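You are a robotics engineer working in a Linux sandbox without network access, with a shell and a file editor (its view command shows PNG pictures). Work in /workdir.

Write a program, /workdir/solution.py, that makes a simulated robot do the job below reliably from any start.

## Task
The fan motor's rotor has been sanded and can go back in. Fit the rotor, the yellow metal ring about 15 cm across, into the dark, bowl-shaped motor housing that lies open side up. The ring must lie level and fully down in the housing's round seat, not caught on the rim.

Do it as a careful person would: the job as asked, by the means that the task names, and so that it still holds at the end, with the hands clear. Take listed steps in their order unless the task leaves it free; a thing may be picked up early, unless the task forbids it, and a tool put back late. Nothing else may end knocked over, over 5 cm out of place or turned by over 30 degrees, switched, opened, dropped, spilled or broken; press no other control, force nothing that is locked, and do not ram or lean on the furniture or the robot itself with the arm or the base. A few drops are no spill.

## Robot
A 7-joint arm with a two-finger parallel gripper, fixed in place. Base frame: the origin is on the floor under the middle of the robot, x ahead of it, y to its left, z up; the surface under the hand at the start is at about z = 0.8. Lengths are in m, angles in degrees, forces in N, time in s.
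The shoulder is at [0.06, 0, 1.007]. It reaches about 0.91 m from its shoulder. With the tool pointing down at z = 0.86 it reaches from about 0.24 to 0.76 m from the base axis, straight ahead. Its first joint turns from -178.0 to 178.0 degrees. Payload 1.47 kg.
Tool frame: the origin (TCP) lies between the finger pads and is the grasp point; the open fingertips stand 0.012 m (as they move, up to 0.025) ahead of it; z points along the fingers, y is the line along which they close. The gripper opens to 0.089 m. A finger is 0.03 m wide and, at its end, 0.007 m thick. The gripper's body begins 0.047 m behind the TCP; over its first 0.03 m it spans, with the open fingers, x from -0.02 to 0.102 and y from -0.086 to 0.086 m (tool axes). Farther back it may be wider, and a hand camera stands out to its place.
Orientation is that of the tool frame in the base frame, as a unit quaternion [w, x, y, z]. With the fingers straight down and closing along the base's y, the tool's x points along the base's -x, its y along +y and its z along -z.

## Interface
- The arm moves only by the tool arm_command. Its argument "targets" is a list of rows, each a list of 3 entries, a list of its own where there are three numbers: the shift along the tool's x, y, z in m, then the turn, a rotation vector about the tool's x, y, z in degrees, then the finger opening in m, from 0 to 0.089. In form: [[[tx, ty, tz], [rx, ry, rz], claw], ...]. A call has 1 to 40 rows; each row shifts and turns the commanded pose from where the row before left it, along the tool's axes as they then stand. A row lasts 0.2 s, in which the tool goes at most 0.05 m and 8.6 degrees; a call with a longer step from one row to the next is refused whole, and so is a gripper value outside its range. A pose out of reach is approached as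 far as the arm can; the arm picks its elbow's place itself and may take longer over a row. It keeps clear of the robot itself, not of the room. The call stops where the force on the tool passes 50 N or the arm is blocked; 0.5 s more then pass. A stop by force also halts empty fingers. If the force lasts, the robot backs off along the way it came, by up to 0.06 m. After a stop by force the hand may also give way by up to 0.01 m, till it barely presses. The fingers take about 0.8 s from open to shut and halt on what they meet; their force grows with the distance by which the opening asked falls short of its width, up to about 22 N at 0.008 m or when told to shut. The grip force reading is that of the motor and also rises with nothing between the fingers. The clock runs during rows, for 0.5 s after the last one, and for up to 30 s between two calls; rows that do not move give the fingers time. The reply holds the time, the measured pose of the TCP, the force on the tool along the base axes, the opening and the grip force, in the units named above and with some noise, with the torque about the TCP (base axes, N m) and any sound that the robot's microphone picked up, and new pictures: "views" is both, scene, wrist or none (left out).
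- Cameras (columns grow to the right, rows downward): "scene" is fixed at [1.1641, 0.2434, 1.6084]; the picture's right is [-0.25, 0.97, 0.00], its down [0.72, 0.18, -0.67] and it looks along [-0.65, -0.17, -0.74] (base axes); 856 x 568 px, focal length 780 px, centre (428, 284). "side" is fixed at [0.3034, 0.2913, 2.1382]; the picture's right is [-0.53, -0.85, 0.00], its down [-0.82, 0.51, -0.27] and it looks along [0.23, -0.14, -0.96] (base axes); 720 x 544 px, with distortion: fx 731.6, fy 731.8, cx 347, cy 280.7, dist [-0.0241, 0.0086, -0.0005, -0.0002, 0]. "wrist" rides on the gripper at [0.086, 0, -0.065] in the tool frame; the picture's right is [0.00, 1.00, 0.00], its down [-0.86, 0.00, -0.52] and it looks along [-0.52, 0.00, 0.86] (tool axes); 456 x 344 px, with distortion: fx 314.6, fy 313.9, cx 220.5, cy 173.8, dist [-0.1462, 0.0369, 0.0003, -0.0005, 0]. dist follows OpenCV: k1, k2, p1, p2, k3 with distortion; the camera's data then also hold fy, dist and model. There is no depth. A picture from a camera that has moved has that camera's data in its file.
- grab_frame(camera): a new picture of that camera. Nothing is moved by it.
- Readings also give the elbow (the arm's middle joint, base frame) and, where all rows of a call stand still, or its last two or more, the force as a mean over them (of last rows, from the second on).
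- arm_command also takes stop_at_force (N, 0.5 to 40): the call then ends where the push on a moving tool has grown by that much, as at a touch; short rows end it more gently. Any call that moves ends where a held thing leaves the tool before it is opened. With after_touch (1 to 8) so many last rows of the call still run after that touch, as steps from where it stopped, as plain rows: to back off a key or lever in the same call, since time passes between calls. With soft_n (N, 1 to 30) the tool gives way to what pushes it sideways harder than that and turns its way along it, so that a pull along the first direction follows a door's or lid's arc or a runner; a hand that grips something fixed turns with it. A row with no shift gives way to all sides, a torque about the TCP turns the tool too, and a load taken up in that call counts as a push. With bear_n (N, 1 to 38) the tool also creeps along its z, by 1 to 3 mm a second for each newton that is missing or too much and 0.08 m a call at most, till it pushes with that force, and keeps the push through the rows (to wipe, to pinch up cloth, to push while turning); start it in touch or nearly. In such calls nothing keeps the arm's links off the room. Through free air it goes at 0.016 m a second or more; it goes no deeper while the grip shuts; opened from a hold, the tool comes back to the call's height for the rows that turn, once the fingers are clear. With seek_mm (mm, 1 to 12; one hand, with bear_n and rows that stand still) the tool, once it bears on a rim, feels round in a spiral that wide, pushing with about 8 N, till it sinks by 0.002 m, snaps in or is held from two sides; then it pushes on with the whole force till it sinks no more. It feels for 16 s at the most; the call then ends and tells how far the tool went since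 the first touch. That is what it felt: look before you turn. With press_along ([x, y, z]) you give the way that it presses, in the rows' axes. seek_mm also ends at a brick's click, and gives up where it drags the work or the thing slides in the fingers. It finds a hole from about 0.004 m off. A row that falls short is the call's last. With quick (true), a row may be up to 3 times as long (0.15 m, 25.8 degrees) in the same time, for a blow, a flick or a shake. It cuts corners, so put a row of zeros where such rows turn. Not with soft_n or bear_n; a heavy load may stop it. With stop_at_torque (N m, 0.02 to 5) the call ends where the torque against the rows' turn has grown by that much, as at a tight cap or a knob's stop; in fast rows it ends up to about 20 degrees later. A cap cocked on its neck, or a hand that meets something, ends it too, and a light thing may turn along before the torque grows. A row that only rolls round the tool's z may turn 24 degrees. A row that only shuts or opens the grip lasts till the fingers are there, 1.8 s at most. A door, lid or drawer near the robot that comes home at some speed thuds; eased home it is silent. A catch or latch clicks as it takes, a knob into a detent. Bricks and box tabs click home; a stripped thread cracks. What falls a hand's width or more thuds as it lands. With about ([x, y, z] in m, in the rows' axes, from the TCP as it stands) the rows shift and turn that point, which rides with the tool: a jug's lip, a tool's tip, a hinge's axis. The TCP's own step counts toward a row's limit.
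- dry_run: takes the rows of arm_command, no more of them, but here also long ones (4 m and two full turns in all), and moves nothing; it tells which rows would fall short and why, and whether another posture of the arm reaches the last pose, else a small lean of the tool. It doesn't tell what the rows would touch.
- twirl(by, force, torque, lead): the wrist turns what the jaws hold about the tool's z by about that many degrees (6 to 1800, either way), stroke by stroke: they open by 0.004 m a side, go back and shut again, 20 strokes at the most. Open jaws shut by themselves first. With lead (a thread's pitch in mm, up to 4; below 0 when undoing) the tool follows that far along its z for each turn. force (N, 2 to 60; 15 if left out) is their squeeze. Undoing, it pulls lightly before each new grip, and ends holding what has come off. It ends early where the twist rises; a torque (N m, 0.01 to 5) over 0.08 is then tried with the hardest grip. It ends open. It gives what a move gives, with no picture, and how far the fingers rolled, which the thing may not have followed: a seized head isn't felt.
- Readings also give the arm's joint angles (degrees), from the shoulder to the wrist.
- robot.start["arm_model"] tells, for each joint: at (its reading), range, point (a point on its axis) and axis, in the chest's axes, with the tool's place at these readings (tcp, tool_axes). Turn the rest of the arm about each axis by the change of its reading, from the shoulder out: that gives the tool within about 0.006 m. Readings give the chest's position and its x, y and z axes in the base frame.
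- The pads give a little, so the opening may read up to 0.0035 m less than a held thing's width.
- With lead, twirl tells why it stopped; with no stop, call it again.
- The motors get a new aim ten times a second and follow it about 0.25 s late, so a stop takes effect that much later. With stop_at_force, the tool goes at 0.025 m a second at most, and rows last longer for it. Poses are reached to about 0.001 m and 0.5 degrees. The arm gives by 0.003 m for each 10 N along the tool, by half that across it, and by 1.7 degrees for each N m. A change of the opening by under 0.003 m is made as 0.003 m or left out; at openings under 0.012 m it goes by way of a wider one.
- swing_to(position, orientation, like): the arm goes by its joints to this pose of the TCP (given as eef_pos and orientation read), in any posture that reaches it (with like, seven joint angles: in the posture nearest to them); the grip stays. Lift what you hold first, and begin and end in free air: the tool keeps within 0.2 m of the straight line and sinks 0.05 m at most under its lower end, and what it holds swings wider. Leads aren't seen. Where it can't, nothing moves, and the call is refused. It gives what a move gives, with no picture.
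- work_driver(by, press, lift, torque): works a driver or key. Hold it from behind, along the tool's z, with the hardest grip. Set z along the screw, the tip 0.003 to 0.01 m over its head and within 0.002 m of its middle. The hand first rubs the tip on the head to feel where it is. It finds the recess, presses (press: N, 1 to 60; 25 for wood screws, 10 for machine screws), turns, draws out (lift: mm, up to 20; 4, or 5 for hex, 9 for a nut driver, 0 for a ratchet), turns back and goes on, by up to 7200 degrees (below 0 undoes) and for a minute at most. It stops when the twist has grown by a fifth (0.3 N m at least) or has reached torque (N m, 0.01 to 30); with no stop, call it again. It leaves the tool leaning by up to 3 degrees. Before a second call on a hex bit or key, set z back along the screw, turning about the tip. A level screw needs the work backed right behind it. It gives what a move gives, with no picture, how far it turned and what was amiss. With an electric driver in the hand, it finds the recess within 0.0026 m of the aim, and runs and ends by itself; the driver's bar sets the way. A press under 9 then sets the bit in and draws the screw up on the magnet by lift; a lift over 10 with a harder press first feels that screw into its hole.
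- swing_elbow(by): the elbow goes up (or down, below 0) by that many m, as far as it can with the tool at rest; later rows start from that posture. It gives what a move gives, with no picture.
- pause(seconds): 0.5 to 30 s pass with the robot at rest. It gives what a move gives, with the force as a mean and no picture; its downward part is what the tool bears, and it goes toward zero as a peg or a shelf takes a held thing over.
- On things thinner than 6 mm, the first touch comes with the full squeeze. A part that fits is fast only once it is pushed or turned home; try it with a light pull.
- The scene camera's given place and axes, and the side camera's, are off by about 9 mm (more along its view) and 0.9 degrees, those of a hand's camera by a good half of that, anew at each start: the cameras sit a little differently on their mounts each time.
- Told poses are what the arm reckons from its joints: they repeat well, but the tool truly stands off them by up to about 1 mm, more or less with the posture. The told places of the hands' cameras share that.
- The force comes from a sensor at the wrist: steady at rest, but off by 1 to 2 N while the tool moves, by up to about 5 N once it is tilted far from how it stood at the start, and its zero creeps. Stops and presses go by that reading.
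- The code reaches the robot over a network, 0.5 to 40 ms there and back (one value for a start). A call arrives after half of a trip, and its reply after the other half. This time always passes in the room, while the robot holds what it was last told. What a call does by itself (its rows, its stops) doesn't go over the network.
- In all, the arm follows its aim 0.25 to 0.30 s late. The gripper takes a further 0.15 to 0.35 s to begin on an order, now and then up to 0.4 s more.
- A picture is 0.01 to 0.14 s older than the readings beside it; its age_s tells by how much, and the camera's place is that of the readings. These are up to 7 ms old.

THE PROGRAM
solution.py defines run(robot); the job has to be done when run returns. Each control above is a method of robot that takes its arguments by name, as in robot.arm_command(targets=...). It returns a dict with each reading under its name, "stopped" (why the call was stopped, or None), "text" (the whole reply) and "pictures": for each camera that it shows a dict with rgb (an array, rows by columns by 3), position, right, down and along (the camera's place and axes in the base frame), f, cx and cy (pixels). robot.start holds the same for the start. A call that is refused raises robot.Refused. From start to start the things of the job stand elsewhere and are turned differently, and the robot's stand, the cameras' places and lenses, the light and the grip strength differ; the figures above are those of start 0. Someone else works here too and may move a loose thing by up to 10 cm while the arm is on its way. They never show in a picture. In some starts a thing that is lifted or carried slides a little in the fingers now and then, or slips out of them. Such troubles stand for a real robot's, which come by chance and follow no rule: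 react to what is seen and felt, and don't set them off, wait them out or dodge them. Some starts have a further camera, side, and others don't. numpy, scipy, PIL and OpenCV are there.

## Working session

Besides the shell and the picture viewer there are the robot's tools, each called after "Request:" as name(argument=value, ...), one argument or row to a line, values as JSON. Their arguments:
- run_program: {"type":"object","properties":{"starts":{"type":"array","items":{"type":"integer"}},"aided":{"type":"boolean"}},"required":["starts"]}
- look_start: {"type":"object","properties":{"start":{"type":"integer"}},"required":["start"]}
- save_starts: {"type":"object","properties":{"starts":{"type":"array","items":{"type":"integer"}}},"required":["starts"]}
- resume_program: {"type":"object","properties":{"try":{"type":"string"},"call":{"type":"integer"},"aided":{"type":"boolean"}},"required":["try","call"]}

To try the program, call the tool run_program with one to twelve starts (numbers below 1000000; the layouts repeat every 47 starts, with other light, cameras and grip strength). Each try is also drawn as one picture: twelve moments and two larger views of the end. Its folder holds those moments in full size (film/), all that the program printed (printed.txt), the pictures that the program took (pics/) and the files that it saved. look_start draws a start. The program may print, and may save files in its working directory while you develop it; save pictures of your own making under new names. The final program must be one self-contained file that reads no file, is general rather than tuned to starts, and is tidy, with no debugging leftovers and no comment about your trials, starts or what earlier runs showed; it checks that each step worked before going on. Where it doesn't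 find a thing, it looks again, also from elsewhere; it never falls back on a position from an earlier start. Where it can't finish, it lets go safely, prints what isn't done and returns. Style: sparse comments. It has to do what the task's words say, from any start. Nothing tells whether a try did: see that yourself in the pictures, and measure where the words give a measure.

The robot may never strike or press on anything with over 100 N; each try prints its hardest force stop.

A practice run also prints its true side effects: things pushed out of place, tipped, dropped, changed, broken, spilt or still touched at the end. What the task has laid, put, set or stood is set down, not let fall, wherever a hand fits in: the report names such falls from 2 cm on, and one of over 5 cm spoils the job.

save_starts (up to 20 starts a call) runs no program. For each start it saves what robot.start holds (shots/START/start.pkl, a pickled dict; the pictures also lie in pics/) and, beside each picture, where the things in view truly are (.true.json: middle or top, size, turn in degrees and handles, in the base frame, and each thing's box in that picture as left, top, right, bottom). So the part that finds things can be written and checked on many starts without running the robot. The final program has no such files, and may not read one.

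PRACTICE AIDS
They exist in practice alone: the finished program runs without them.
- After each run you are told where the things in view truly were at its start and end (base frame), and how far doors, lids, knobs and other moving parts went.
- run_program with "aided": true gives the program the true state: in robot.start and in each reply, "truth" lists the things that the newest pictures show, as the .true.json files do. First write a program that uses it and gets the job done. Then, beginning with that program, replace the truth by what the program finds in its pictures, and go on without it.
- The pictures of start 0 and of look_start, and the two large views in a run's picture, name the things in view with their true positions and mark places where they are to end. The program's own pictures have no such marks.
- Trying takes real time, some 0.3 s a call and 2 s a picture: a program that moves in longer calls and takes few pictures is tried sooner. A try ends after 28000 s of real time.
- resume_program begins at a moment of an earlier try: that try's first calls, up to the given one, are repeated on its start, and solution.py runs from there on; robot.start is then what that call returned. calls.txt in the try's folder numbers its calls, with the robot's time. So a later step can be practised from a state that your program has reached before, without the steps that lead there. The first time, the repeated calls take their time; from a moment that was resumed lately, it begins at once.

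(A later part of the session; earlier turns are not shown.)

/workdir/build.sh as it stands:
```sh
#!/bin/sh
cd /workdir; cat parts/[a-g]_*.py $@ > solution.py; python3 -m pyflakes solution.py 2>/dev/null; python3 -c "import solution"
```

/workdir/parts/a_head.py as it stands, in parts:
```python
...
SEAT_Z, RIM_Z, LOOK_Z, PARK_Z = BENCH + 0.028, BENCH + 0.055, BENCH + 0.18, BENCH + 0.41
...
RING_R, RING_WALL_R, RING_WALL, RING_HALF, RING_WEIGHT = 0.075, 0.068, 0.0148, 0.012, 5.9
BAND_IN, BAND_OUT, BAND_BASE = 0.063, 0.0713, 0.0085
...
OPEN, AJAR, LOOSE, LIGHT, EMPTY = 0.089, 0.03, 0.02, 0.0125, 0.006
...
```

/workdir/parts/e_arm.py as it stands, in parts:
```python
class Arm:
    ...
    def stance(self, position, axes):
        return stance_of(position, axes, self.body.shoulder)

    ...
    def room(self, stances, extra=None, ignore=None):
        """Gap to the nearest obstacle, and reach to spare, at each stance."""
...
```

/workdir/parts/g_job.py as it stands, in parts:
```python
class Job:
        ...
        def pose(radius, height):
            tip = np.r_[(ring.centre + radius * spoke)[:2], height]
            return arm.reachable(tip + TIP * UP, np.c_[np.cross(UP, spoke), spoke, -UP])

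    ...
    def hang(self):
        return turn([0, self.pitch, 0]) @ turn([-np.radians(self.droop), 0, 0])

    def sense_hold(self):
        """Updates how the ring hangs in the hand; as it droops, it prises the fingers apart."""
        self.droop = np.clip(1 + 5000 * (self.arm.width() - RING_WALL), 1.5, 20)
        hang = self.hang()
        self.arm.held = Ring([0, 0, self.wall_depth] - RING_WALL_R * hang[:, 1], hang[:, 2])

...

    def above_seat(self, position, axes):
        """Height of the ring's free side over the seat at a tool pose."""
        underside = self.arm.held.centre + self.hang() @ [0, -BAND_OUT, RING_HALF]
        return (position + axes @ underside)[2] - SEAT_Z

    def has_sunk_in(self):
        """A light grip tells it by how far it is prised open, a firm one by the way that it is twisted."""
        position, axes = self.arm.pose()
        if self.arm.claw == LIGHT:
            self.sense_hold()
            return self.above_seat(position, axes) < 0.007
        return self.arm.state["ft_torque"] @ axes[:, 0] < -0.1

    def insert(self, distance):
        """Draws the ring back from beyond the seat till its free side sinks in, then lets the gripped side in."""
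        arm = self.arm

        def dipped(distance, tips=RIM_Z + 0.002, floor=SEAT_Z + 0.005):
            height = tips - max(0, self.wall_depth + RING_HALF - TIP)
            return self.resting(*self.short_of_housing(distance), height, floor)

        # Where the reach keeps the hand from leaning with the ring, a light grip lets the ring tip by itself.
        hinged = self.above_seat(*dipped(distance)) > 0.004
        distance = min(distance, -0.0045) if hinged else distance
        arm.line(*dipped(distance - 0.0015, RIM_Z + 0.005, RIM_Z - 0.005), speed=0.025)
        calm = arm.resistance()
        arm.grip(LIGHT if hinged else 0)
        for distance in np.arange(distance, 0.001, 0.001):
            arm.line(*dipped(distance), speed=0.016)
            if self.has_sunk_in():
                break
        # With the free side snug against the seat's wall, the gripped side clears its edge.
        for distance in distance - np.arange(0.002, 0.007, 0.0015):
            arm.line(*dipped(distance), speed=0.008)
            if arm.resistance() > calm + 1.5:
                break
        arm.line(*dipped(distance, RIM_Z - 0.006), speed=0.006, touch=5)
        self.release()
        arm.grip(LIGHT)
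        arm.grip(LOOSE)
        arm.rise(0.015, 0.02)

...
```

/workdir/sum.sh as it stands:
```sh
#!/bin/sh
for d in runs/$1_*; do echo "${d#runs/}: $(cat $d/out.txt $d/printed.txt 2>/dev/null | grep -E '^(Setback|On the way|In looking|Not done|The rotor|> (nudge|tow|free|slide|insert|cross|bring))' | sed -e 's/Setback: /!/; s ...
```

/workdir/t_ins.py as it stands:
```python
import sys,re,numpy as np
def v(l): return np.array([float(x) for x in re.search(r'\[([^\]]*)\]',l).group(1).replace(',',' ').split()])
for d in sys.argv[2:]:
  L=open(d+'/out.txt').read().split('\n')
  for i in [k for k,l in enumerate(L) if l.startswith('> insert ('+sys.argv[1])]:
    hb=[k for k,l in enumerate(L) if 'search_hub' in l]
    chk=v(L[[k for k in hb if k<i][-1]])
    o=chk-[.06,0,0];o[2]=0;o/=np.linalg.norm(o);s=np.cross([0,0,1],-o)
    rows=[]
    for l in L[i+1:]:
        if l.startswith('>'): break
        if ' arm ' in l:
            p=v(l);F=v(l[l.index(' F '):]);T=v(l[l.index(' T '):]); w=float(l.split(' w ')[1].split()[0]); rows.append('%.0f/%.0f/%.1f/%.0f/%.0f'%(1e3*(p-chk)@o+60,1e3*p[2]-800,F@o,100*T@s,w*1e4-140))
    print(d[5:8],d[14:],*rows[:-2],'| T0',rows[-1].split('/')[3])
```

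```bash
cd /workdir && python3 - <<'EOF'
s=open('parts/g_job.py').read()
a=s.index("    def above_seat("); b=s.index("    def insert(")
s=s[:a]+'''    def has_sunk_in(self):
        """A firm grip tells it by the way that it is twisted, a light one also by how far it is prised open."""
        position, axes = self.arm.pose()
        twist = self.arm.state["ft_torque"] @ axes[:, 0]
        if self.arm.claw != LIGHT:
            return twist < -0.1
        self.sense_hold()
        free_side = position + axes @ (self.arm.held.centre + self.hang() @ [0, -BAND_OUT, RING_HALF])
        return twist < 0 and free_side[2] < SEAT_Z + 0.007

'''+s[b:]
s=s.replace("hinged = self.above_seat(*dipped(distance)) > 0.004","hinged = arm.room(arm.stance(*dipped(distance)))[1][0] < 0.02")
open('parts/g_job.py','w').write(s)
EOF
./build.sh parts/x_trace.py
```

```text
(no output)
```

Request:
run_program(
  starts=[137,138,139,140,141,142,143,144,145,146,355,402],
)

```text
start 137: the program ran to its end; ended at 119 s after 66 calls; force stops 0; side effects: none; picture: runs/046_start137/film.png
truly, at the start (base frame, m): rotor ring middle [0.001, -0.787, 0.815], turned 0.0 degrees; rotor seat of the housing top [0.388, -0.576, 0.828], turned 0.0 degrees; steel pipe stand middle [0.075, -0.576, 0.953], turned 0.0 degrees; red nozzle cap middle [0.335, -0.726, 0.939], turned 0.0 degrees; black taped joint middle [0.147, -0.665, 0.809], turned -15.0 degrees; red combination pliers middle [0.166, -0.693, 0.81], turned -148.0 degrees; white wire curl middle [0.154, -0.681, 0.804], turned 0.0 degrees; dark motor housing middle [0.388, -0.576, 0.827], turned 0.0 degrees; jaw of the red combination pliers middle [0.184, -0.699, 0.81], turned to -0.0 degrees (shut 0.0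, open 32.0); old ball bearing middle [0.388, -0.576, 0.816], turned 0.0 degrees; tan oil bottle middle [0.335, -0.726, 0.859], turned 0.0 degrees; torn cardboard scrap middle [0.144, -0.748, 0.805], turned 0.0 degrees
truly, at the end (base frame, m): rotor ring middle [0.391, -0.58, 0.84], turned 8.0 degrees; rotor seat of the housing top [0.39, -0.579, 0.828], turned 0.0 degrees; red nozzle cap middle [0.335, -0.726, 0.939], turned 0.0 degrees; dark motor housing middle [0.39, -0.579, 0.827], turned 0.0 degrees; tan oil bottle middle [0.335, -0.726, 0.859], turned 0.0 degrees; old ball bearing middle [0.39, -0.579, 0.816], turned 0.0 degrees; steel pipe stand middle [0.075, -0.576, 0.953], turned 0.0 degrees; red combination pliers middle [0.166, -0.693, 0.81], turned -148.0 degrees; jaw of the red combination pliers middle [0.184, -0.699, 0.81], turned to 0.0 degrees (shut 0.0, open 32.0); black taped joint middle [0.147, -0.665, 0.809], turned -15.0 degrees; white wire curl middle [0.154, -0.681, 0.804], turned 0.0 degrees; blue bottle cap middle [0.435, -0.887, 1.052], turned 0.0 degrees; black stator lead middle [0.315, -0.845, 0.856]; torn cardboard scrap middle [0.144, -0.748, 0.805], turned 0.0 degrees; dark grey water bottle middle [0.435, -0.887, 0.929], turned 0.0 degrees; wound stator middle [0.333, -0.873, 0.872], turned -14.0 degrees
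truly, parts that move: jaw of the red combination pliers turns from 0 (shut) to 32 (open) degrees: -0 at the start, -0 to -0 on the way, 0 at the end; jaw of the old red pliers turns from 0 (shut) to 32 (open) degrees: 0 at the start, 0 to 0 on the way, 0 at the end

start 138: the program ran to its end; ended at 146 s after 82 calls; force stops 0; side effects: none; picture: runs/046_start138/film.png
truly, at the start (base frame, m): rotor ring middle [0.001, -0.787, 0.815], turned 0.0 degrees; rotor seat of the housing top [0.388, -0.576, 0.828], turned 0.0 degrees; steel pipe stand middle [0.075, -0.576, 0.953], turned 0.0 degrees; dark motor housing middle [0.388, -0.576, 0.827], turned 0.0 degrees; old ball bearing middle [0.388, -0.576, 0.816], turned 0.0 degrees; red nozzle cap middle [0.335, -0.726, 0.939], turned 0.0 degrees; black taped joint middle [0.147, -0.665, 0.809], turned -15.0 degrees; red combination pliers middle [0.166, -0.693, 0.81], turned -148.0 degrees
truly, at the end (base frame, m): rotor ring middle [0.389, -0.578, 0.84], turned 7.0 degrees; rotor seat of the housing top [0.388, -0.577, 0.828], turned 0.0 degrees; red nozzle cap middle [0.335, -0.726, 0.939], turned 0.0 degrees; dark motor housing middle [0.388, -0.577, 0.827], turned 0.0 degrees; tan oil bottle middle [0.335, -0.726, 0.859], turned 0.0 degrees; steel pipe stand middle [0.075, -0.576, 0.953], turned 0.0 degrees; old ball bearing middle [0.388, -0.577, 0.816], turned 0.0 degrees; red combination pliers middle [0.166, -0.693, 0.81], turned -148.0 degrees; jaw of the red combination pliers middle [0.184, -0.699, 0.81], turned to 0.0 degrees (shut 0.0, open 32.0); black taped joint middle [0.147, -0.665, 0.809], turned -15.0 degrees; white wire curl middle [0.154, -0.681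, 0.804], turned 0.0 degrees; blue bottle cap middle [0.435, -0.887, 1.052], turned 0.0 degrees; black stator lead middle [0.315, -0.845, 0.856]; torn cardboard scrap middle [0.144, -0.748, 0.805], turned 0.0 degrees; dark grey water bottle middle [0.435, -0.887, 0.929], turned 0.0 degrees; wound stator middle [0.333, -0.873, 0.872], turned -14.0 degrees
truly, parts that move: jaw of the red combination pliers turns from 0 (shut) to 32 (open) degrees: -0 at the start, -0 to -0 on the way, 0 at the end; jaw of the old red pliers turns from 0 (shut) to 32 (open) degrees: 0 at the start, 0 to 0 on the way, 0 at the end

start 139: the program ran to its end; ended at 240 s after 126 calls; force stops 0; side effects: none; picture: runs/046_start139/film.png
truly, at the start (base frame, m): rotor ring middle [0.001, -0.787, 0.815], turned 0.0 degrees; rotor seat of the housing top [0.388, -0.576, 0.828], turned 0.0 degrees; steel pipe stand middle [0.075, -0.576, 0.953], turned 0.0 degrees; old dusting brush middle [-0.155, -0.58, 0.806], turned -38.0 degrees; black taped joint middle [0.147, -0.665, 0.809], turned -15.0 degrees; dark grease crumb middle [-0.084, -0.691, 0.805], turned 30.0 degrees; knotted cable stub middle [-0.215, -0.568, 0.804], turned 0.0 degrees; tangled white offcut middle [-0.196, -0.605, 0.801], turned 0.0 degrees; yellow wire offcut middle [-0.212, -0.59, 0.801], turned 0.0 degrees; white wire curl middle [0.154, -0.681, 0.804], turned 0.0 degrees; red combination pliers middle [0.166, -0.693, 0.81], turned -148.0 degrees; capacitor lead middle [-0.218, -0.61, 0.806]; capacitor lead middle [-0.215, -0.617, 0.805]; torn foil wrapper middle [-0.142, -0.716, 0.813], its own corners [[-0.154, -0.757, 0.82], [-0.103, -0.733, 0.806], [-0.13, -0.676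, 0.804], [-0.181, -0.7, 0.816]], 100% lying open; jaw of the red combination pliers middle [0.184, -0.699, 0.81], turned to -0.0 degrees (shut 0.0, open 32.0); old silver capacitor middle [-0.261, -0.619, 0.813], turned -69.0 degrees
truly, at the end (base frame, m): rotor ring middle [0.395, -0.589, 0.84], turned -168.0 degrees; rotor seat of the housing top [0.395, -0.588, 0.828], turned -1.0 degrees; red nozzle cap middle [0.335, -0.726, 0.939], turned 0.0 degrees; tan oil bottle middle [0.335, -0.726, 0.859], turned 0.0 degrees; dark motor housing middle [0.395, -0.588, 0.827], turned -1.0 degrees; old ball bearing middle [0.395, -0.588, 0.816], turned -1.0 degrees; steel pipe stand middle [0.075, -0.576, 0.953], turned 0.0 degrees; red combination pliers middle [0.166, -0.693, 0.81], turned -148.0 degrees; jaw of the red combination pliers middle [0.184, -0.699, 0.81], turned to -0.0 degrees (shut 0.0, open 32.0); black taped joint middle [0.147, -0.665, 0.809], turned -15.0 degrees; white wire curl middle [0.154, -0.681, 0.804], turned 0.0 degrees; blue bottle cap middle [0.435, -0.887, 1.052], turned 0.0 degrees; black stator lead middle [0.315, -0.845, 0.856]; torn cardboard scrap middle [0.144, -0.748, 0.805], turned 0.0 degrees; dark grey water bottle middle [0.435, -0.887, 0.929], turned 0.0 degrees; wound stator middle [0.333, -0.873, 0.872], turned -14.0 degrees
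truly, parts that move: jaw of the red combination pliers turns from 0 (shut) to 32 (open) degrees: -0 at the start, -0 to -0 on the way, -0 at the end; jaw of the old red pliers turns from 0 (shut) to 32 (open) degrees: 0 at the start, 0 to 0 on the way, 0 at the end

start 140: the program ran to its end; ended at 122 s after 66 calls; force stops 0; side effects: none; picture: runs/046_start140/film.png
truly, at the start (base frame, m): rotor ring middle [0.001, -0.787, 0.815], turned 0.0 degrees; rotor seat of the housing top [0.388, -0.576, 0.828], turned 0.0 degrees; steel pipe stand middle [0.075, -0.576, 0.953], turned 0.0 degrees; dark motor housing middle [0.388, -0.576, 0.827], turned 0.0 degrees; old ball bearing middle [0.388, -0.576, 0.816], turned 0.0 degrees; red nozzle cap middle [0.335, -0.726, 0.939], turned 0.0 degrees; black taped joint middle [0.147, -0.665, 0.809], turned -15.0 degrees; red combination pliers middle [0.166, -0.693, 0.81], turned -148.0 degrees; white wire curl middle [0.154, -0.681, 0.804], turned 0.0 degrees; jaw of the red combination pliers middle [0.184, -0.699, 0.81], turned to -0.0 degrees (shut 0.0, open 32.0); tan oil bottle middle [0.335, -0.726, 0.859], turned 0.0 degrees; torn cardboard scrap middle [0.144, -0.748, 0.805], turned 0.0 degrees
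truly, at the end (base frame, m): rotor ring middle [0.388, -0.579, 0.84], turned -1.0 degrees; rotor seat of the housing top [0.387, -0.578, 0.828], turned 0.0 degrees; red nozzle cap middle [0.335, -0.726, 0.939], turned 0.0 degrees; dark motor housing middle [0.387, -0.578, 0.827], turned 0.0 degrees; tan oil bottle middle [0.335, -0.726, 0.859], turned 0.0 degrees; steel pipe stand middle [0.075, -0.576, 0.953], turned 0.0 degrees; old ball bearing middle [0.387, -0.578, 0.816], turned 0.0 degrees; red combination pliers middle [0.166, -0.693, 0.81], turned -148.0 degrees; jaw of the red combination pliers middle [0.184, -0.699, 0.81], turned to -0.0 degrees (shut 0.0, open 32.0); black taped joint middle [0.147, -0.665, 0.809], turned -15.0 degrees; white wire curl middle [0.154, -0.681, 0.804], turned 0.0 degrees; blue bottle cap middle [0.435, -0.887, 1.052], turned 0.0 degrees; black stator lead middle [0.315, -0.845, 0.856]; torn cardboard scrap middle [0.144, -0.748, 0.805], turned 0.0 degrees; dark grey water bottle middle [0.435, -0.887, 0.929], turned 0.0 degrees; wound stator middle [0.333, -0.873, 0.872], turned -14.0 degrees
truly, parts that move: jaw of the red combination pliers turns from 0 (shut) to 32 (open) degrees: -0 at the start, -0 to -0 on the way, -0 at the end; jaw of the old red pliers turns from 0 (shut) to 32 (open) degrees: 0 at the start, 0 to 0 on the way, 0 at the end

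start 141: the program ran to its end; ended at 167 s after 93 calls; force stops 0; side effects: none; picture: runs/046_start141/film.png
truly, at the start (base frame, m): rotor ring middle [0.787, -0.049, 0.815], turned 90.0 degrees; rotor seat of the housing top [0.576, 0.338, 0.828], turned 90.0 degrees; steel pipe stand middle [0.576, 0.025, 0.953], turned 90.0 degrees; black taped joint middle [0.665, 0.097, 0.809], turned 75.0 degrees; old dusting brush middle [0.58, -0.205, 0.806], turned 52.0 degrees; white wire curl middle [0.681, 0.104, 0.804], turned 90.0 degrees; red combination pliers middle [0.693, 0.117, 0.81], turned -58.0 degrees; jaw of the red combination pliers middle [0.699, 0.134, 0.81], turned to -0.0 degrees (shut 0.0, open 32.0); knotted cable stub middle [0.568, -0.265, 0.804], turned 90.0 degrees; tangled white offcut middle [0.605, -0.246, 0.801], turned 90.0 degrees; yellow wire offcut middle [0.59, -0.262, 0.801], turned 90.0 degrees; capacitor lead middle [0.61, -0.268, 0.806]; torn cardboard scrap middle [0.748, 0.094, 0.805], turned 90.0 degrees; capacitor lead middle [0.617, -0.265, 0.805]; torn foil wrapper middle [0.716, -0.191, 0.813], its own corners [[0.757, -0.204, 0.82], [0.733, -0.153, 0.806], [0.676, -0.18, 0.804], [0.7, -0.231, 0.816]], 100% lying open; brown wire offcut middle [0.774, 0.046, 0.804], turned 90.0 degrees
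truly, at the end (base frame, m): rotor ring middle [0.579, 0.339, 0.84], turned 86.0 degrees; rotor seat of the housing top [0.577, 0.338, 0.828], turned 90.0 degrees; red nozzle cap middle [0.726, 0.285, 0.939], turned 90.0 degrees; tan oil bottle middle [0.726, 0.285, 0.859], turned 90.0 degrees; dark motor housing middle [0.577, 0.338, 0.827], turned 90.0 degrees; old ball bearing middle [0.577, 0.338, 0.816], turned 90.0 degrees; steel pipe stand middle [0.576, 0.025, 0.953], turned 90.0 degrees; red combination pliers middle [0.693, 0.117, 0.81], turned -58.0 degrees; jaw of the red combination pliers middle [0.699, 0.134, 0.81], turned to -0.0 degrees (shut 0.0, open 32.0); black taped joint middle [0.665, 0.097, 0.809], turned 75.0 degrees; white wire curl middle [0.68, 0.104, 0.804], turned 90.0 degrees; blue bottle cap middle [0.886, 0.385, 1.052], turned 90.0 degrees; black stator lead middle [0.845, 0.265, 0.856]; torn cardboard scrap middle [0.748, 0.094, 0.805], turned 90.0 degrees; dark grey water bottle middle [0.886, 0.385, 0.929], turned 90.0 degrees; wound stator middle [0.873, 0.283, 0.872], turned 76.0 degrees
truly, parts that move: jaw of the red combination pliers turns from 0 (shut) to 32 (open) degrees: -0 at the start, -0 to -0 on the way, -0 at the end; jaw of the old red pliers turns from 0 (shut) to 32 (open) degrees: 0 at the start, 0 to 0 on the way, 0 at the end

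start 142: the program ran to its end; ended at 189 s after 110 calls; force stops 0; side effects: none; picture: runs/046_start142/film.png
truly, at the start (base frame, m): rotor ring middle [0.051, -0.787, 0.815], turned 0.0 degrees; rotor seat of the housing top [0.438, -0.576, 0.828], turned 0.0 degrees; steel pipe stand middle [0.125, -0.576, 0.953], turned 0.0 degrees; black taped joint middle [0.197, -0.665, 0.809], turned -15.0 degrees; old dusting brush middle [-0.105, -0.58, 0.806], turned -38.0 degrees; red combination pliers middle [0.216, -0.693, 0.81], turned -148.0 degrees; bare copper offcut middle [0.176, -0.708, 0.804], turned 0.0 degrees; jaw of the red combination pliers middle [0.234, -0.699, 0.81], turned to -0.0 degrees (shut 0.0, open 32.0); knotted cable stub middle [-0.165, -0.568, 0.804], turned 0.0 degrees; tangled white offcut middle [-0.146, -0.605, 0.801], turned 0.0 degrees; yellow wire offcut middle [-0.162, -0.59, 0.801], turned 0.0 degrees; capacitor lead middle [-0.168, -0.61, 0.806]; torn cardboard scrap middle [0.194, -0.748, 0.805], turned 0.0 degrees; capacitor lead middle [-0.165, -0.617, 0.805]; red nozzle cap middle [0.385, -0.726, 0.939], turned 0.0 degrees; torn foil wrapper middle [-0.092, -0.716, 0.813], its own corners [[-0.104, -0.757, 0.82], [-0.053, -0.733, 0.806], [-0.08, -0.676, 0.804], [-0.131, -0.7, 0.816]], 100% lying open
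truly, at the end (base frame, m): rotor ring middle [0.44, -0.578, 0.84], turned 3.0 degrees; rotor seat of the housing top [0.439, -0.577, 0.828], turned 0.0 degrees; red nozzle cap middle [0.385, -0.726, 0.939], turned 0.0 degrees; tan oil bottle middle [0.385, -0.726, 0.859], turned 0.0 degrees; dark motor housing middle [0.439, -0.577, 0.827], turned 0.0 degrees; old ball bearing middle [0.439, -0.577, 0.816], turned 0.0 degrees; steel pipe stand middle [0.125, -0.576, 0.953], turned 0.0 degrees; red combination pliers middle [0.216, -0.693, 0.81], turned -148.0 degrees; jaw of the red combination pliers middle [0.234, -0.699, 0.81], turned to 0.0 degrees (shut 0.0, open 32.0); black taped joint middle [0.197, -0.665, 0.809], turned -15.0 degrees; white wire curl middle [0.204, -0.681, 0.804], turned 0.0 degrees; blue bottle cap middle [0.485, -0.887, 1.052], turned 0.0 degrees; black stator lead middle [0.365, -0.845, 0.856]; torn cardboard scrap middle [0.194, -0.748, 0.805], turned 0.0 degrees; dark grey water bottle middle [0.485, -0.887, 0.929], turned 0.0 degrees; wound stator middle [0.383, -0.873, 0.872], turned -14.0 degrees
truly, parts that move: jaw of the red combination pliers turns from 0 (shut) to 32 (open) degrees: -0 at the start, -0 to -0 on the way, 0 at the end; jaw of the old red pliers turns from 0 (shut) to 32 (open) degrees: 0 at the start, 0 to 0 on the way, 0 at the end

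start 143: the program ran to its end; ended at 118 s after 66 calls; force stops 0; side effects: none; picture: runs/046_start143/film.png
truly, at the start (base frame, m): rotor ring middle [0.001, -0.787, 0.815], turned 0.0 degrees; rotor seat of the housing top [0.388, -0.576, 0.828], turned 0.0 degrees; dark motor housing middle [0.388, -0.576, 0.827], turned 0.0 degrees; old ball bearing middle [0.388, -0.576, 0.816], turned 0.0 degrees; steel pipe stand middle [0.075, -0.576, 0.953], turned 0.0 degrees; red nozzle cap middle [0.335, -0.726, 0.939], turned 0.0 degrees; tan oil bottle middle [0.335, -0.726, 0.859], turned 0.0 degrees
truly, at the end (base frame, m): rotor ring middle [0.389, -0.58, 0.84], turned 8.0 degrees; rotor seat of the housing top [0.388, -0.578, 0.828], turned 0.0 degrees; red nozzle cap middle [0.335, -0.726, 0.939], turned 0.0 degrees; dark motor housing middle [0.388, -0.578, 0.827], turned 0.0 degrees; tan oil bottle middle [0.335, -0.726, 0.859], turned 0.0 degrees; steel pipe stand middle [0.075, -0.576, 0.953], turned 0.0 degrees; old ball bearing middle [0.388, -0.578, 0.816], turned 0.0 degrees; red combination pliers middle [0.166, -0.693, 0.81], turned -148.0 degrees; jaw of the red combination pliers middle [0.184, -0.699, 0.81], turned to 0.0 degrees (shut 0.0, open 32.0); black taped joint middle [0.147, -0.665, 0.809], turned -15.0 degrees; white wire curl middle [0.154, -0.681, 0.804], turned 0.0 degrees; blue bottle cap middle [0.435, -0.887, 1.052], turned 0.0 degrees; black stator lead middle [0.315, -0.845, 0.856]; torn cardboard scrap middle [0.144, -0.748, 0.805], turned 0.0 degrees; dark grey water bottle middle [0.435, -0.887, 0.929], turned 0.0 degrees; wound stator middle [0.333, -0.873, 0.872], turned -14.0 degrees
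truly, parts that move: jaw of the red combination pliers turns from 0 (shut) to 32 (open) degrees: -0 at the start, -0 to -0 on the way, 0 at the end; jaw of the old red pliers turns from 0 (shut) to 32 (open) degrees: 0 at the start, 0 to 0 on the way, 0 at the end

start 144: the program ran to its end; ended at 228 s after 122 calls; force stops 0; side effects: none; picture: runs/046_start144/film.png
truly, at the start (base frame, m): rotor ring middle [0.787, -0.049, 0.815], turned 90.0 degrees; rotor seat of the housing top [0.576, 0.338, 0.828], turned 90.0 degrees; steel pipe stand middle [0.576, 0.025, 0.953], turned 90.0 degrees; black taped joint middle [0.665, 0.097, 0.809], turned 75.0 degrees
truly, at the end (base frame, m): rotor ring middle [0.58, 0.339, 0.84], turned -95.0 degrees; rotor seat of the housing top [0.578, 0.339, 0.828], turned 90.0 degrees; red nozzle cap middle [0.726, 0.285, 0.939], turned 90.0 degrees; tan oil bottle middle [0.726, 0.285, 0.859], turned 90.0 degrees; dark motor housing middle [0.578, 0.339, 0.827], turned 90.0 degrees; steel pipe stand middle [0.575, 0.025, 0.953], turned 90.0 degrees; old ball bearing middle [0.578, 0.339, 0.816], turned 90.0 degrees; red combination pliers middle [0.693, 0.117, 0.81], turned -58.0 degrees; jaw of the red combination pliers middle [0.699, 0.134, 0.81], turned to -0.0 degrees (shut 0.0, open 32.0); black taped joint middle [0.665, 0.097, 0.809], turned 75.0 degrees; white wire curl middle [0.68, 0.104, 0.804], turned 90.0 degrees; blue bottle cap middle [0.886, 0.385, 1.052], turned 90.0 degrees; black stator lead middle [0.845, 0.265, 0.856]; torn cardboard scrap middle [0.748, 0.094, 0.805], turned 90.0 degrees; dark grey water bottle middle [0.886, 0.385, 0.929], turned 90.0 degrees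; wound stator middle [0.873, 0.283, 0.872], turned 76.0 degrees
truly, parts that move: jaw of the red combination pliers turns from 0 (shut) to 32 (open) degrees: -0 at the start, -0 to -0 on the way, -0 at the end; jaw of the old red pliers turns from 0 (shut) to 32 (open) degrees: 0 at the start, 0 to 0 on the way, 0 at the end

start 145: the program ran to its end; ended at 239 s after 125 calls; force stops 0; side effects: none; picture: runs/046_start145/film.png
truly, at the start (base frame, m): rotor ring middle [0.051, -0.787, 0.815], turned 0.0 degrees; rotor seat of the housing top [0.438, -0.576, 0.828], turned 0.0 degrees; steel pipe stand middle [0.125, -0.576, 0.953], turned 0.0 degrees; old dusting brush middle [-0.105, -0.58, 0.806], turned -38.0 degrees; knotted cable stub middle [-0.165, -0.568, 0.804], turned 0.0 degrees; tangled white offcut middle [-0.146, -0.605, 0.801], turned 0.0 degrees; yellow wire offcut middle [-0.162, -0.59, 0.801], turned 0.0 degrees; capacitor lead middle [-0.168, -0.61, 0.806]; black taped joint middle [0.197, -0.665, 0.809], turned -15.0 degrees; capacitor lead middle [-0.165, -0.617, 0.805]; torn foil wrapper middle [-0.092, -0.716, 0.813], its own corners [[-0.104, -0.757, 0.82], [-0.053, -0.733, 0.806], [-0.08, -0.676, 0.804], [-0.131, -0.7, 0.816]], 100% lying open; white wire curl middle [0.204, -0.681, 0.804], turned 0.0 degrees; red combination pliers middle [0.216, -0.693, 0.81], turned -148.0 degrees; old silver capacitor middle [-0.211, -0.619, 0.813], turned -69.0 degrees; jaw of the red combination pliers middle [0.234, -0.699, 0.81], turned to -0.0 degrees (shut 0.0, open 32.0); slotted blade screw middle [-0.109, -0.755, 0.817], turned 0.0 degrees
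truly, at the end (base frame, m): rotor ring middle [0.44, -0.582, 0.84], turned -169.0 degrees; rotor seat of the housing top [0.44, -0.58, 0.828], turned 0.0 degrees; red nozzle cap middle [0.385, -0.726, 0.939], turned 0.0 degrees; tan oil bottle middle [0.385, -0.726, 0.859], turned 0.0 degrees; dark motor housing middle [0.44, -0.58, 0.827], turned 0.0 degrees; old ball bearing middle [0.44, -0.58, 0.816], turned 0.0 degrees; steel pipe stand middle [0.125, -0.576, 0.953], turned 0.0 degrees; red combination pliers middle [0.216, -0.693, 0.81], turned -148.0 degrees; jaw of the red combination pliers middle [0.234, -0.699, 0.81], turned to 0.0 degrees (shut 0.0, open 32.0); black taped joint middle [0.197, -0.665, 0.809], turned -15.0 degrees; white wire curl middle [0.204, -0.681, 0.804], turned 0.0 degrees; blue bottle cap middle [0.485, -0.887, 1.052], turned 0.0 degrees; black stator lead middle [0.365, -0.845, 0.856]; torn cardboard scrap middle [0.194, -0.748, 0.805], turned 0.0 degrees; dark grey water bottle middle [0.485, -0.887, 0.929], turned 0.0 degrees; wound stator middle [0.383, -0.873, 0.872], turned -14.0 degrees
truly, parts that move: jaw of the red combination pliers turns from 0 (shut) to 32 (open) degrees: -0 at the start, -0 to -0 on the way, 0 at the end; jaw of the old red pliers turns from 0 (shut) to 32 (open) degrees: 0 at the start, 0 to 0 on the way, 0 at the end

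start 146: the program ran to its end; ended at 163 s after 95 calls; force stops 0; side effects: none; picture: runs/046_start146/film.png
truly, at the start (base frame, m): rotor ring middle [0.001, -0.787, 0.815], turned 0.0 degrees; rotor seat of the housing top [0.388, -0.576, 0.828], turned 0.0 degrees; steel pipe stand middle [0.075, -0.576, 0.953], turned 0.0 degrees; dark motor housing middle [0.388, -0.576, 0.827], turned 0.0 degrees; old ball bearing middle [0.388, -0.576, 0.816], turned 0.0 degrees; red nozzle cap middle [0.335, -0.726, 0.939], turned 0.0 degrees; black taped joint middle [0.147, -0.665, 0.809], turned -15.0 degrees; red combination pliers middle [0.166, -0.693, 0.81], turned -148.0 degrees; white wire curl middle [0.154, -0.681, 0.804], turned 0.0 degrees; jaw of the red combination pliers middle [0.184, -0.699, 0.81], turned to -0.0 degrees (shut 0.0, open 32.0); tan oil bottle middle [0.335, -0.726, 0.859], turned 0.0 degrees
truly, at the end (base frame, m): rotor ring middle [0.391, -0.579, 0.84], turned 7.0 degrees; rotor seat of the housing top [0.39, -0.58, 0.828], turned 0.0 degrees; red nozzle cap middle [0.335, -0.726, 0.939], turned 0.0 degrees; dark motor housing middle [0.39, -0.58, 0.827], turned 0.0 degrees; tan oil bottle middle [0.335, -0.726, 0.859], turned 0.0 degrees; old ball bearing middle [0.39, -0.58, 0.816], turned 0.0 degrees; steel pipe stand middle [0.075, -0.576, 0.953], turned 0.0 degrees; red combination pliers middle [0.166, -0.693, 0.81], turned -148.0 degrees; jaw of the red combination pliers middle [0.184, -0.699, 0.81], turned to 0.0 degrees (shut 0.0, open 32.0); black taped joint middle [0.147, -0.665, 0.809], turned -15.0 degrees; white wire curl middle [0.154, -0.681, 0.804], turned 0.0 degrees; blue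 bottle cap middle [0.435, -0.887, 1.052], turned 0.0 degrees; black stator lead middle [0.315, -0.845, 0.856]; torn cardboard scrap middle [0.144, -0.748, 0.805], turned 0.0 degrees; dark grey water bottle middle [0.435, -0.887, 0.929], turned 0.0 degrees; wound stator middle [0.333, -0.873, 0.872], turned -14.0 degrees
truly, parts that move: jaw of the red combination pliers turns from 0 (shut) to 32 (open) degrees: -0 at the start, -0 to -0 on the way, 0 at the end; jaw of the old red pliers turns from 0 (shut) to 32 (open) degrees: 0 at the start, 0 to 0 on the way, 0 at the end

start 355: the program ran to its end; ended at 120 s after 70 calls; force stops 0; side effects: none; picture: runs/046_start355/film.png
truly, at the start (base frame, m): rotor ring middle [0.201, -0.787, 0.815], turned 0.0 degrees; rotor seat of the housing top [0.588, -0.576, 0.828], turned 0.0 degrees; knotted cable stub middle [-0.015, -0.568, 0.804], turned 0.0 degrees; old dusting brush middle [0.045, -0.58, 0.806], turned -38.0 degrees; yellow wire offcut middle [-0.012, -0.59, 0.801], turned 0.0 degrees; capacitor lead middle [-0.018, -0.61, 0.806]; old silver capacitor middle [-0.061, -0.619, 0.813], turned -69.0 degrees; tangled white offcut middle [0.004, -0.605, 0.801], turned 0.0 degrees; capacitor lead middle [-0.015, -0.617, 0.805]; steel pipe stand middle [0.275, -0.576, 0.953], turned 0.0 degrees; thin green wire middle [-0.154, -0.599, 0.801]; small hub screw middle [-0.037, -0.756, 0.863], turned 0.0 degrees; slotted blade screw middle [-0.084, -0.695, 0.817], turned 0.0 degrees; bent green wire middle [-0.176, -0.616, 0.801]; torn foil wrapper middle [0.058, -0.716, 0.813], its own corners [[0.046, -0.757, 0.82], [0.097, -0.733, 0.806], [0.07, -0.676, 0.804], [0.019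, -0.7, 0.816]], 100% lying open; slotted blade screw middle [-0.111, -0.713, 0.817], turned 0.0 degrees
truly, at the end (base frame, m): rotor ring middle [0.588, -0.578, 0.84], turned 4.0 degrees; rotor seat of the housing top [0.587, -0.577, 0.828], turned 0.0 degrees; red nozzle cap middle [0.535, -0.726, 0.939], turned 0.0 degrees; steel pipe stand middle [0.275, -0.576, 0.953], turned 0.0 degrees; tan oil bottle middle [0.535, -0.726, 0.859], turned 0.0 degrees; dark motor housing middle [0.587, -0.577, 0.827], turned 0.0 degrees; old ball bearing middle [0.587, -0.577, 0.816], turned 0.0 degrees; red combination pliers middle [0.366, -0.693, 0.81], turned -148.0 degrees; jaw of the red combination pliers middle [0.384, -0.699, 0.81], turned to -0.0 degrees (shut 0.0, open 32.0); black taped joint middle [0.347, -0.665, 0.809], turned -15.0 degrees; white wire curl middle [0.354, -0.681, 0.804], turned 0.0 degrees; black stator lead middle [0.515, -0.845, 0.856]; blue bottle cap middle [0.635, -0.887, 1.052], turned 0.0 degrees; torn cardboard scrap middle [0.344, -0.748, 0.805], turned 0.0 degrees; wound stator middle [0.533, -0.873, 0.872], turned -14.0 degrees; dark grey water bottle middle [0.635, -0.887, 0.929], turned 0.0 degrees
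truly, parts that move: jaw of the red combination pliers turns from 0 (shut) to 32 (open) degrees: -0 at the start, -0 to -0 on the way, -0 at the end; jaw of the old red pliers turns from 0 (shut) to 32 (open) degrees: 0 at the start, 0 to 0 on the way, 0 at the end

start 402: the program ran to its end; ended at 151 s after 86 calls; force stops 0; side effects: none; picture: runs/046_start402/film.png
truly, at the start (base frame, m): rotor ring middle [0.201, -0.787, 0.815], turned 0.0 degrees; rotor seat of the housing top [0.588, -0.576, 0.828], turned 0.0 degrees; steel pipe stand middle [0.275, -0.576, 0.953], turned 0.0 degrees; old dusting brush middle [0.045, -0.58, 0.806], turned -38.0 degrees; knotted cable stub middle [-0.015, -0.568, 0.804], turned 0.0 degrees; yellow wire offcut middle [-0.012, -0.59, 0.801], turned 0.0 degrees; tangled white offcut middle [0.004, -0.605, 0.801], turned 0.0 degrees; capacitor lead middle [-0.018, -0.61, 0.806]; capacitor lead middle [-0.015, -0.617, 0.805]; old silver capacitor middle [-0.061, -0.619, 0.813], turned -69.0 degrees
truly, at the end (base frame, m): rotor ring middle [0.59, -0.579, 0.84], turned 14.0 degrees; rotor seat of the housing top [0.59, -0.577, 0.828], turned -1.0 degrees; red nozzle cap middle [0.535, -0.726, 0.939], turned 0.0 degrees; steel pipe stand middle [0.275, -0.575, 0.953], turned 0.0 degrees; tan oil bottle middle [0.535, -0.726, 0.859], turned 0.0 degrees; dark motor housing middle [0.59, -0.577, 0.827], turned -1.0 degrees; old ball bearing middle [0.59, -0.577, 0.816], turned -1.0 degrees; red combination pliers middle [0.366, -0.693, 0.81], turned -148.0 degrees; jaw of the red combination pliers middle [0.384, -0.699, 0.81], turned to 0.0 degrees (shut 0.0, open 32.0); black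 taped joint middle [0.347, -0.665, 0.809], turned -15.0 degrees; white wire curl middle [0.354, -0.68, 0.804], turned 0.0 degrees; black stator lead middle [0.515, -0.845, 0.856]; blue bottle cap middle [0.635, -0.887, 1.052], turned 0.0 degrees; torn cardboard scrap middle [0.344, -0.748, 0.805], turned 0.0 degrees; wound stator middle [0.533, -0.873, 0.872], turned -15.0 degrees; dark grey water bottle middle [0.635, -0.887, 0.929], turned 0.0 degrees
truly, parts that move: jaw of the red combination pliers turns from 0 (shut) to 32 (open) degrees: -0 at the start, -0 to -0 on the way, 0 at the end; jaw of the old red pliers turns from 0 (shut) to 32 (open) degrees: 0 at the start, 0 to 0 on the way, 0 at the end
```

```bash
cd /workdir && ./sum.sh 046; python3 t_ins.py -0.00 runs/046_*
```

```text
046_start137: bring cross insert OK 
046_start138: bring !slid in. cross insert OK 
046_start139: bring !slid in. bring !slid in. tow slide insert OK 
046_start140: bring cross insert OK 
046_start141: bring cross !slid in. slide insert OK 
046_start142: bring !slipped out of. cross !slid in. slide insert OK 
046_start143: bring cross insert OK 
046_start144: bring !slid in. bring !slid in. tow slide insert OK 
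046_start145: bring !slid in. bring !slid in. tow slide insert OK 
046_start146: bring !slipped out of. !is no longer where it was seen. cross insert OK 
046_start355: bring cross insert OK 
046_start402: bring !slipped out of. bring cross insert OK 
046 137 -4/86/-0.0/-37/7 -4/81/0.4/-43/7 -1/82/-1.4/-44/7 -0/83/-2.2/-36/7 -0/74/1.9/-39/7 -0/73/-2.3/-16/7 | T0 3
046 138 -4/85/-0.2/-37/8 -2/83/0.1/-37/8 -1/81/-0.5/-31/8 -1/82/-2.9/-32/8 -0/73/1.3/-33/8 -0/74/-1.9/-12/8 | T0 2
046 139 -2/85/-0.0/-40/11 -1/82/-0.0/2/8 -1/82/1.0/28/8 -2/82/0.2/-42/11 -1/82/-0.8/-39/11 1/82/-2.1/-33/11 0/78/0.8/-59/11 0/78/-0.4/-39/17 | T0 -6
046 140 -4/85/-0.2/-38/11 -4/82/-0.5/-34/11 -1/82/-1.2/-35/11 -0/82/-2.2/-29/11 -1/76/0.5/-39/11 -1/77/-0.6/-13/16 | T0 5
046 141 -1/85/-0.0/-40/8 -1/82/1.3/19/8 -1/83/0.3/39/8 -3/81/0.0/-31/8 0/82/-1.7/-39/8 -2/74/1.4/-39/8 -2/74/0.8/-10/11 | T0 -2
046 142 -1/85/1.3/-6/7 -1/82/-0.8/29/7 -2/82/1.0/28/10 -3/82/1.5/24/10 -4/81/0.9/26/10 -5/83/-0.4/-17/7 -3/82/-2.2/-29/7 -3/78/-0.5/-38/10 -3/78/-0.0/-20/10 | T0 -1
046 143 -4/85/-0.3/-32/8 -3/81/-0.4/-29/8 -2/82/-0.4/-30/8 0/82/-2.6/-24/8 -1/78/1.4/-38/8 -1/77/-2.0/-9/17 | T0 5
046 144 -1/86/0.1/-14/13 -1/80/1.4/18/7 -1/82/-0.1/-16/4 -1/82/-2.4/-15/4 -0/74/-0.6/-6/4 -0/74/-0.0/-3/4 | T0 -3
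046 145 -2/86/0.1/-41/9 0/83/0.7/30/3 -3/80/-0.4/-10/3 0/82/-0.7/-34/9 2/82/-1.7/-32/9 1/74/1.3/-35/9 2/75/0.5/-9/9 | T0 -0
046 146 -4/85/-0.3/-34/15 -3/82/-0.0/-23/15 -3/82/-0.9/-20/11 -0/82/-2.3/-31/11 -1/78/-0.9/-43/11 -0/78/-4.0/-18/15 | T0 3
046 355 -3/86/-0.2/-37/11 -2/87/-0.7/-7/16 -3/81/0.3/-14/11 -4/82/0.4/-3/11 -5/83/-0.3/-8/16 -6/81/-0.0/-8/16 -7/82/0.8/-8/16 -7/82/0.5/-4/16 -7/82/-1.1/-5/16 -4/81/-2.8/-9/16 -5/75/-0.1/-5/11 | T0 2
046 402 -4/85/-0.5/-33/12 -2/86/0.0/-11/27 -3/82/0.1/-9/27 -4/82/-0.4/-14/23 -4/82/-0.7/-11/23 -6/82/-0.4/-14/31 -4/81/-0.9/-22/31 -3/82/-1.1/-18/35 -1/83/-3.4/-9/35 -2/74/0.1/-7/31 | T0 6
```

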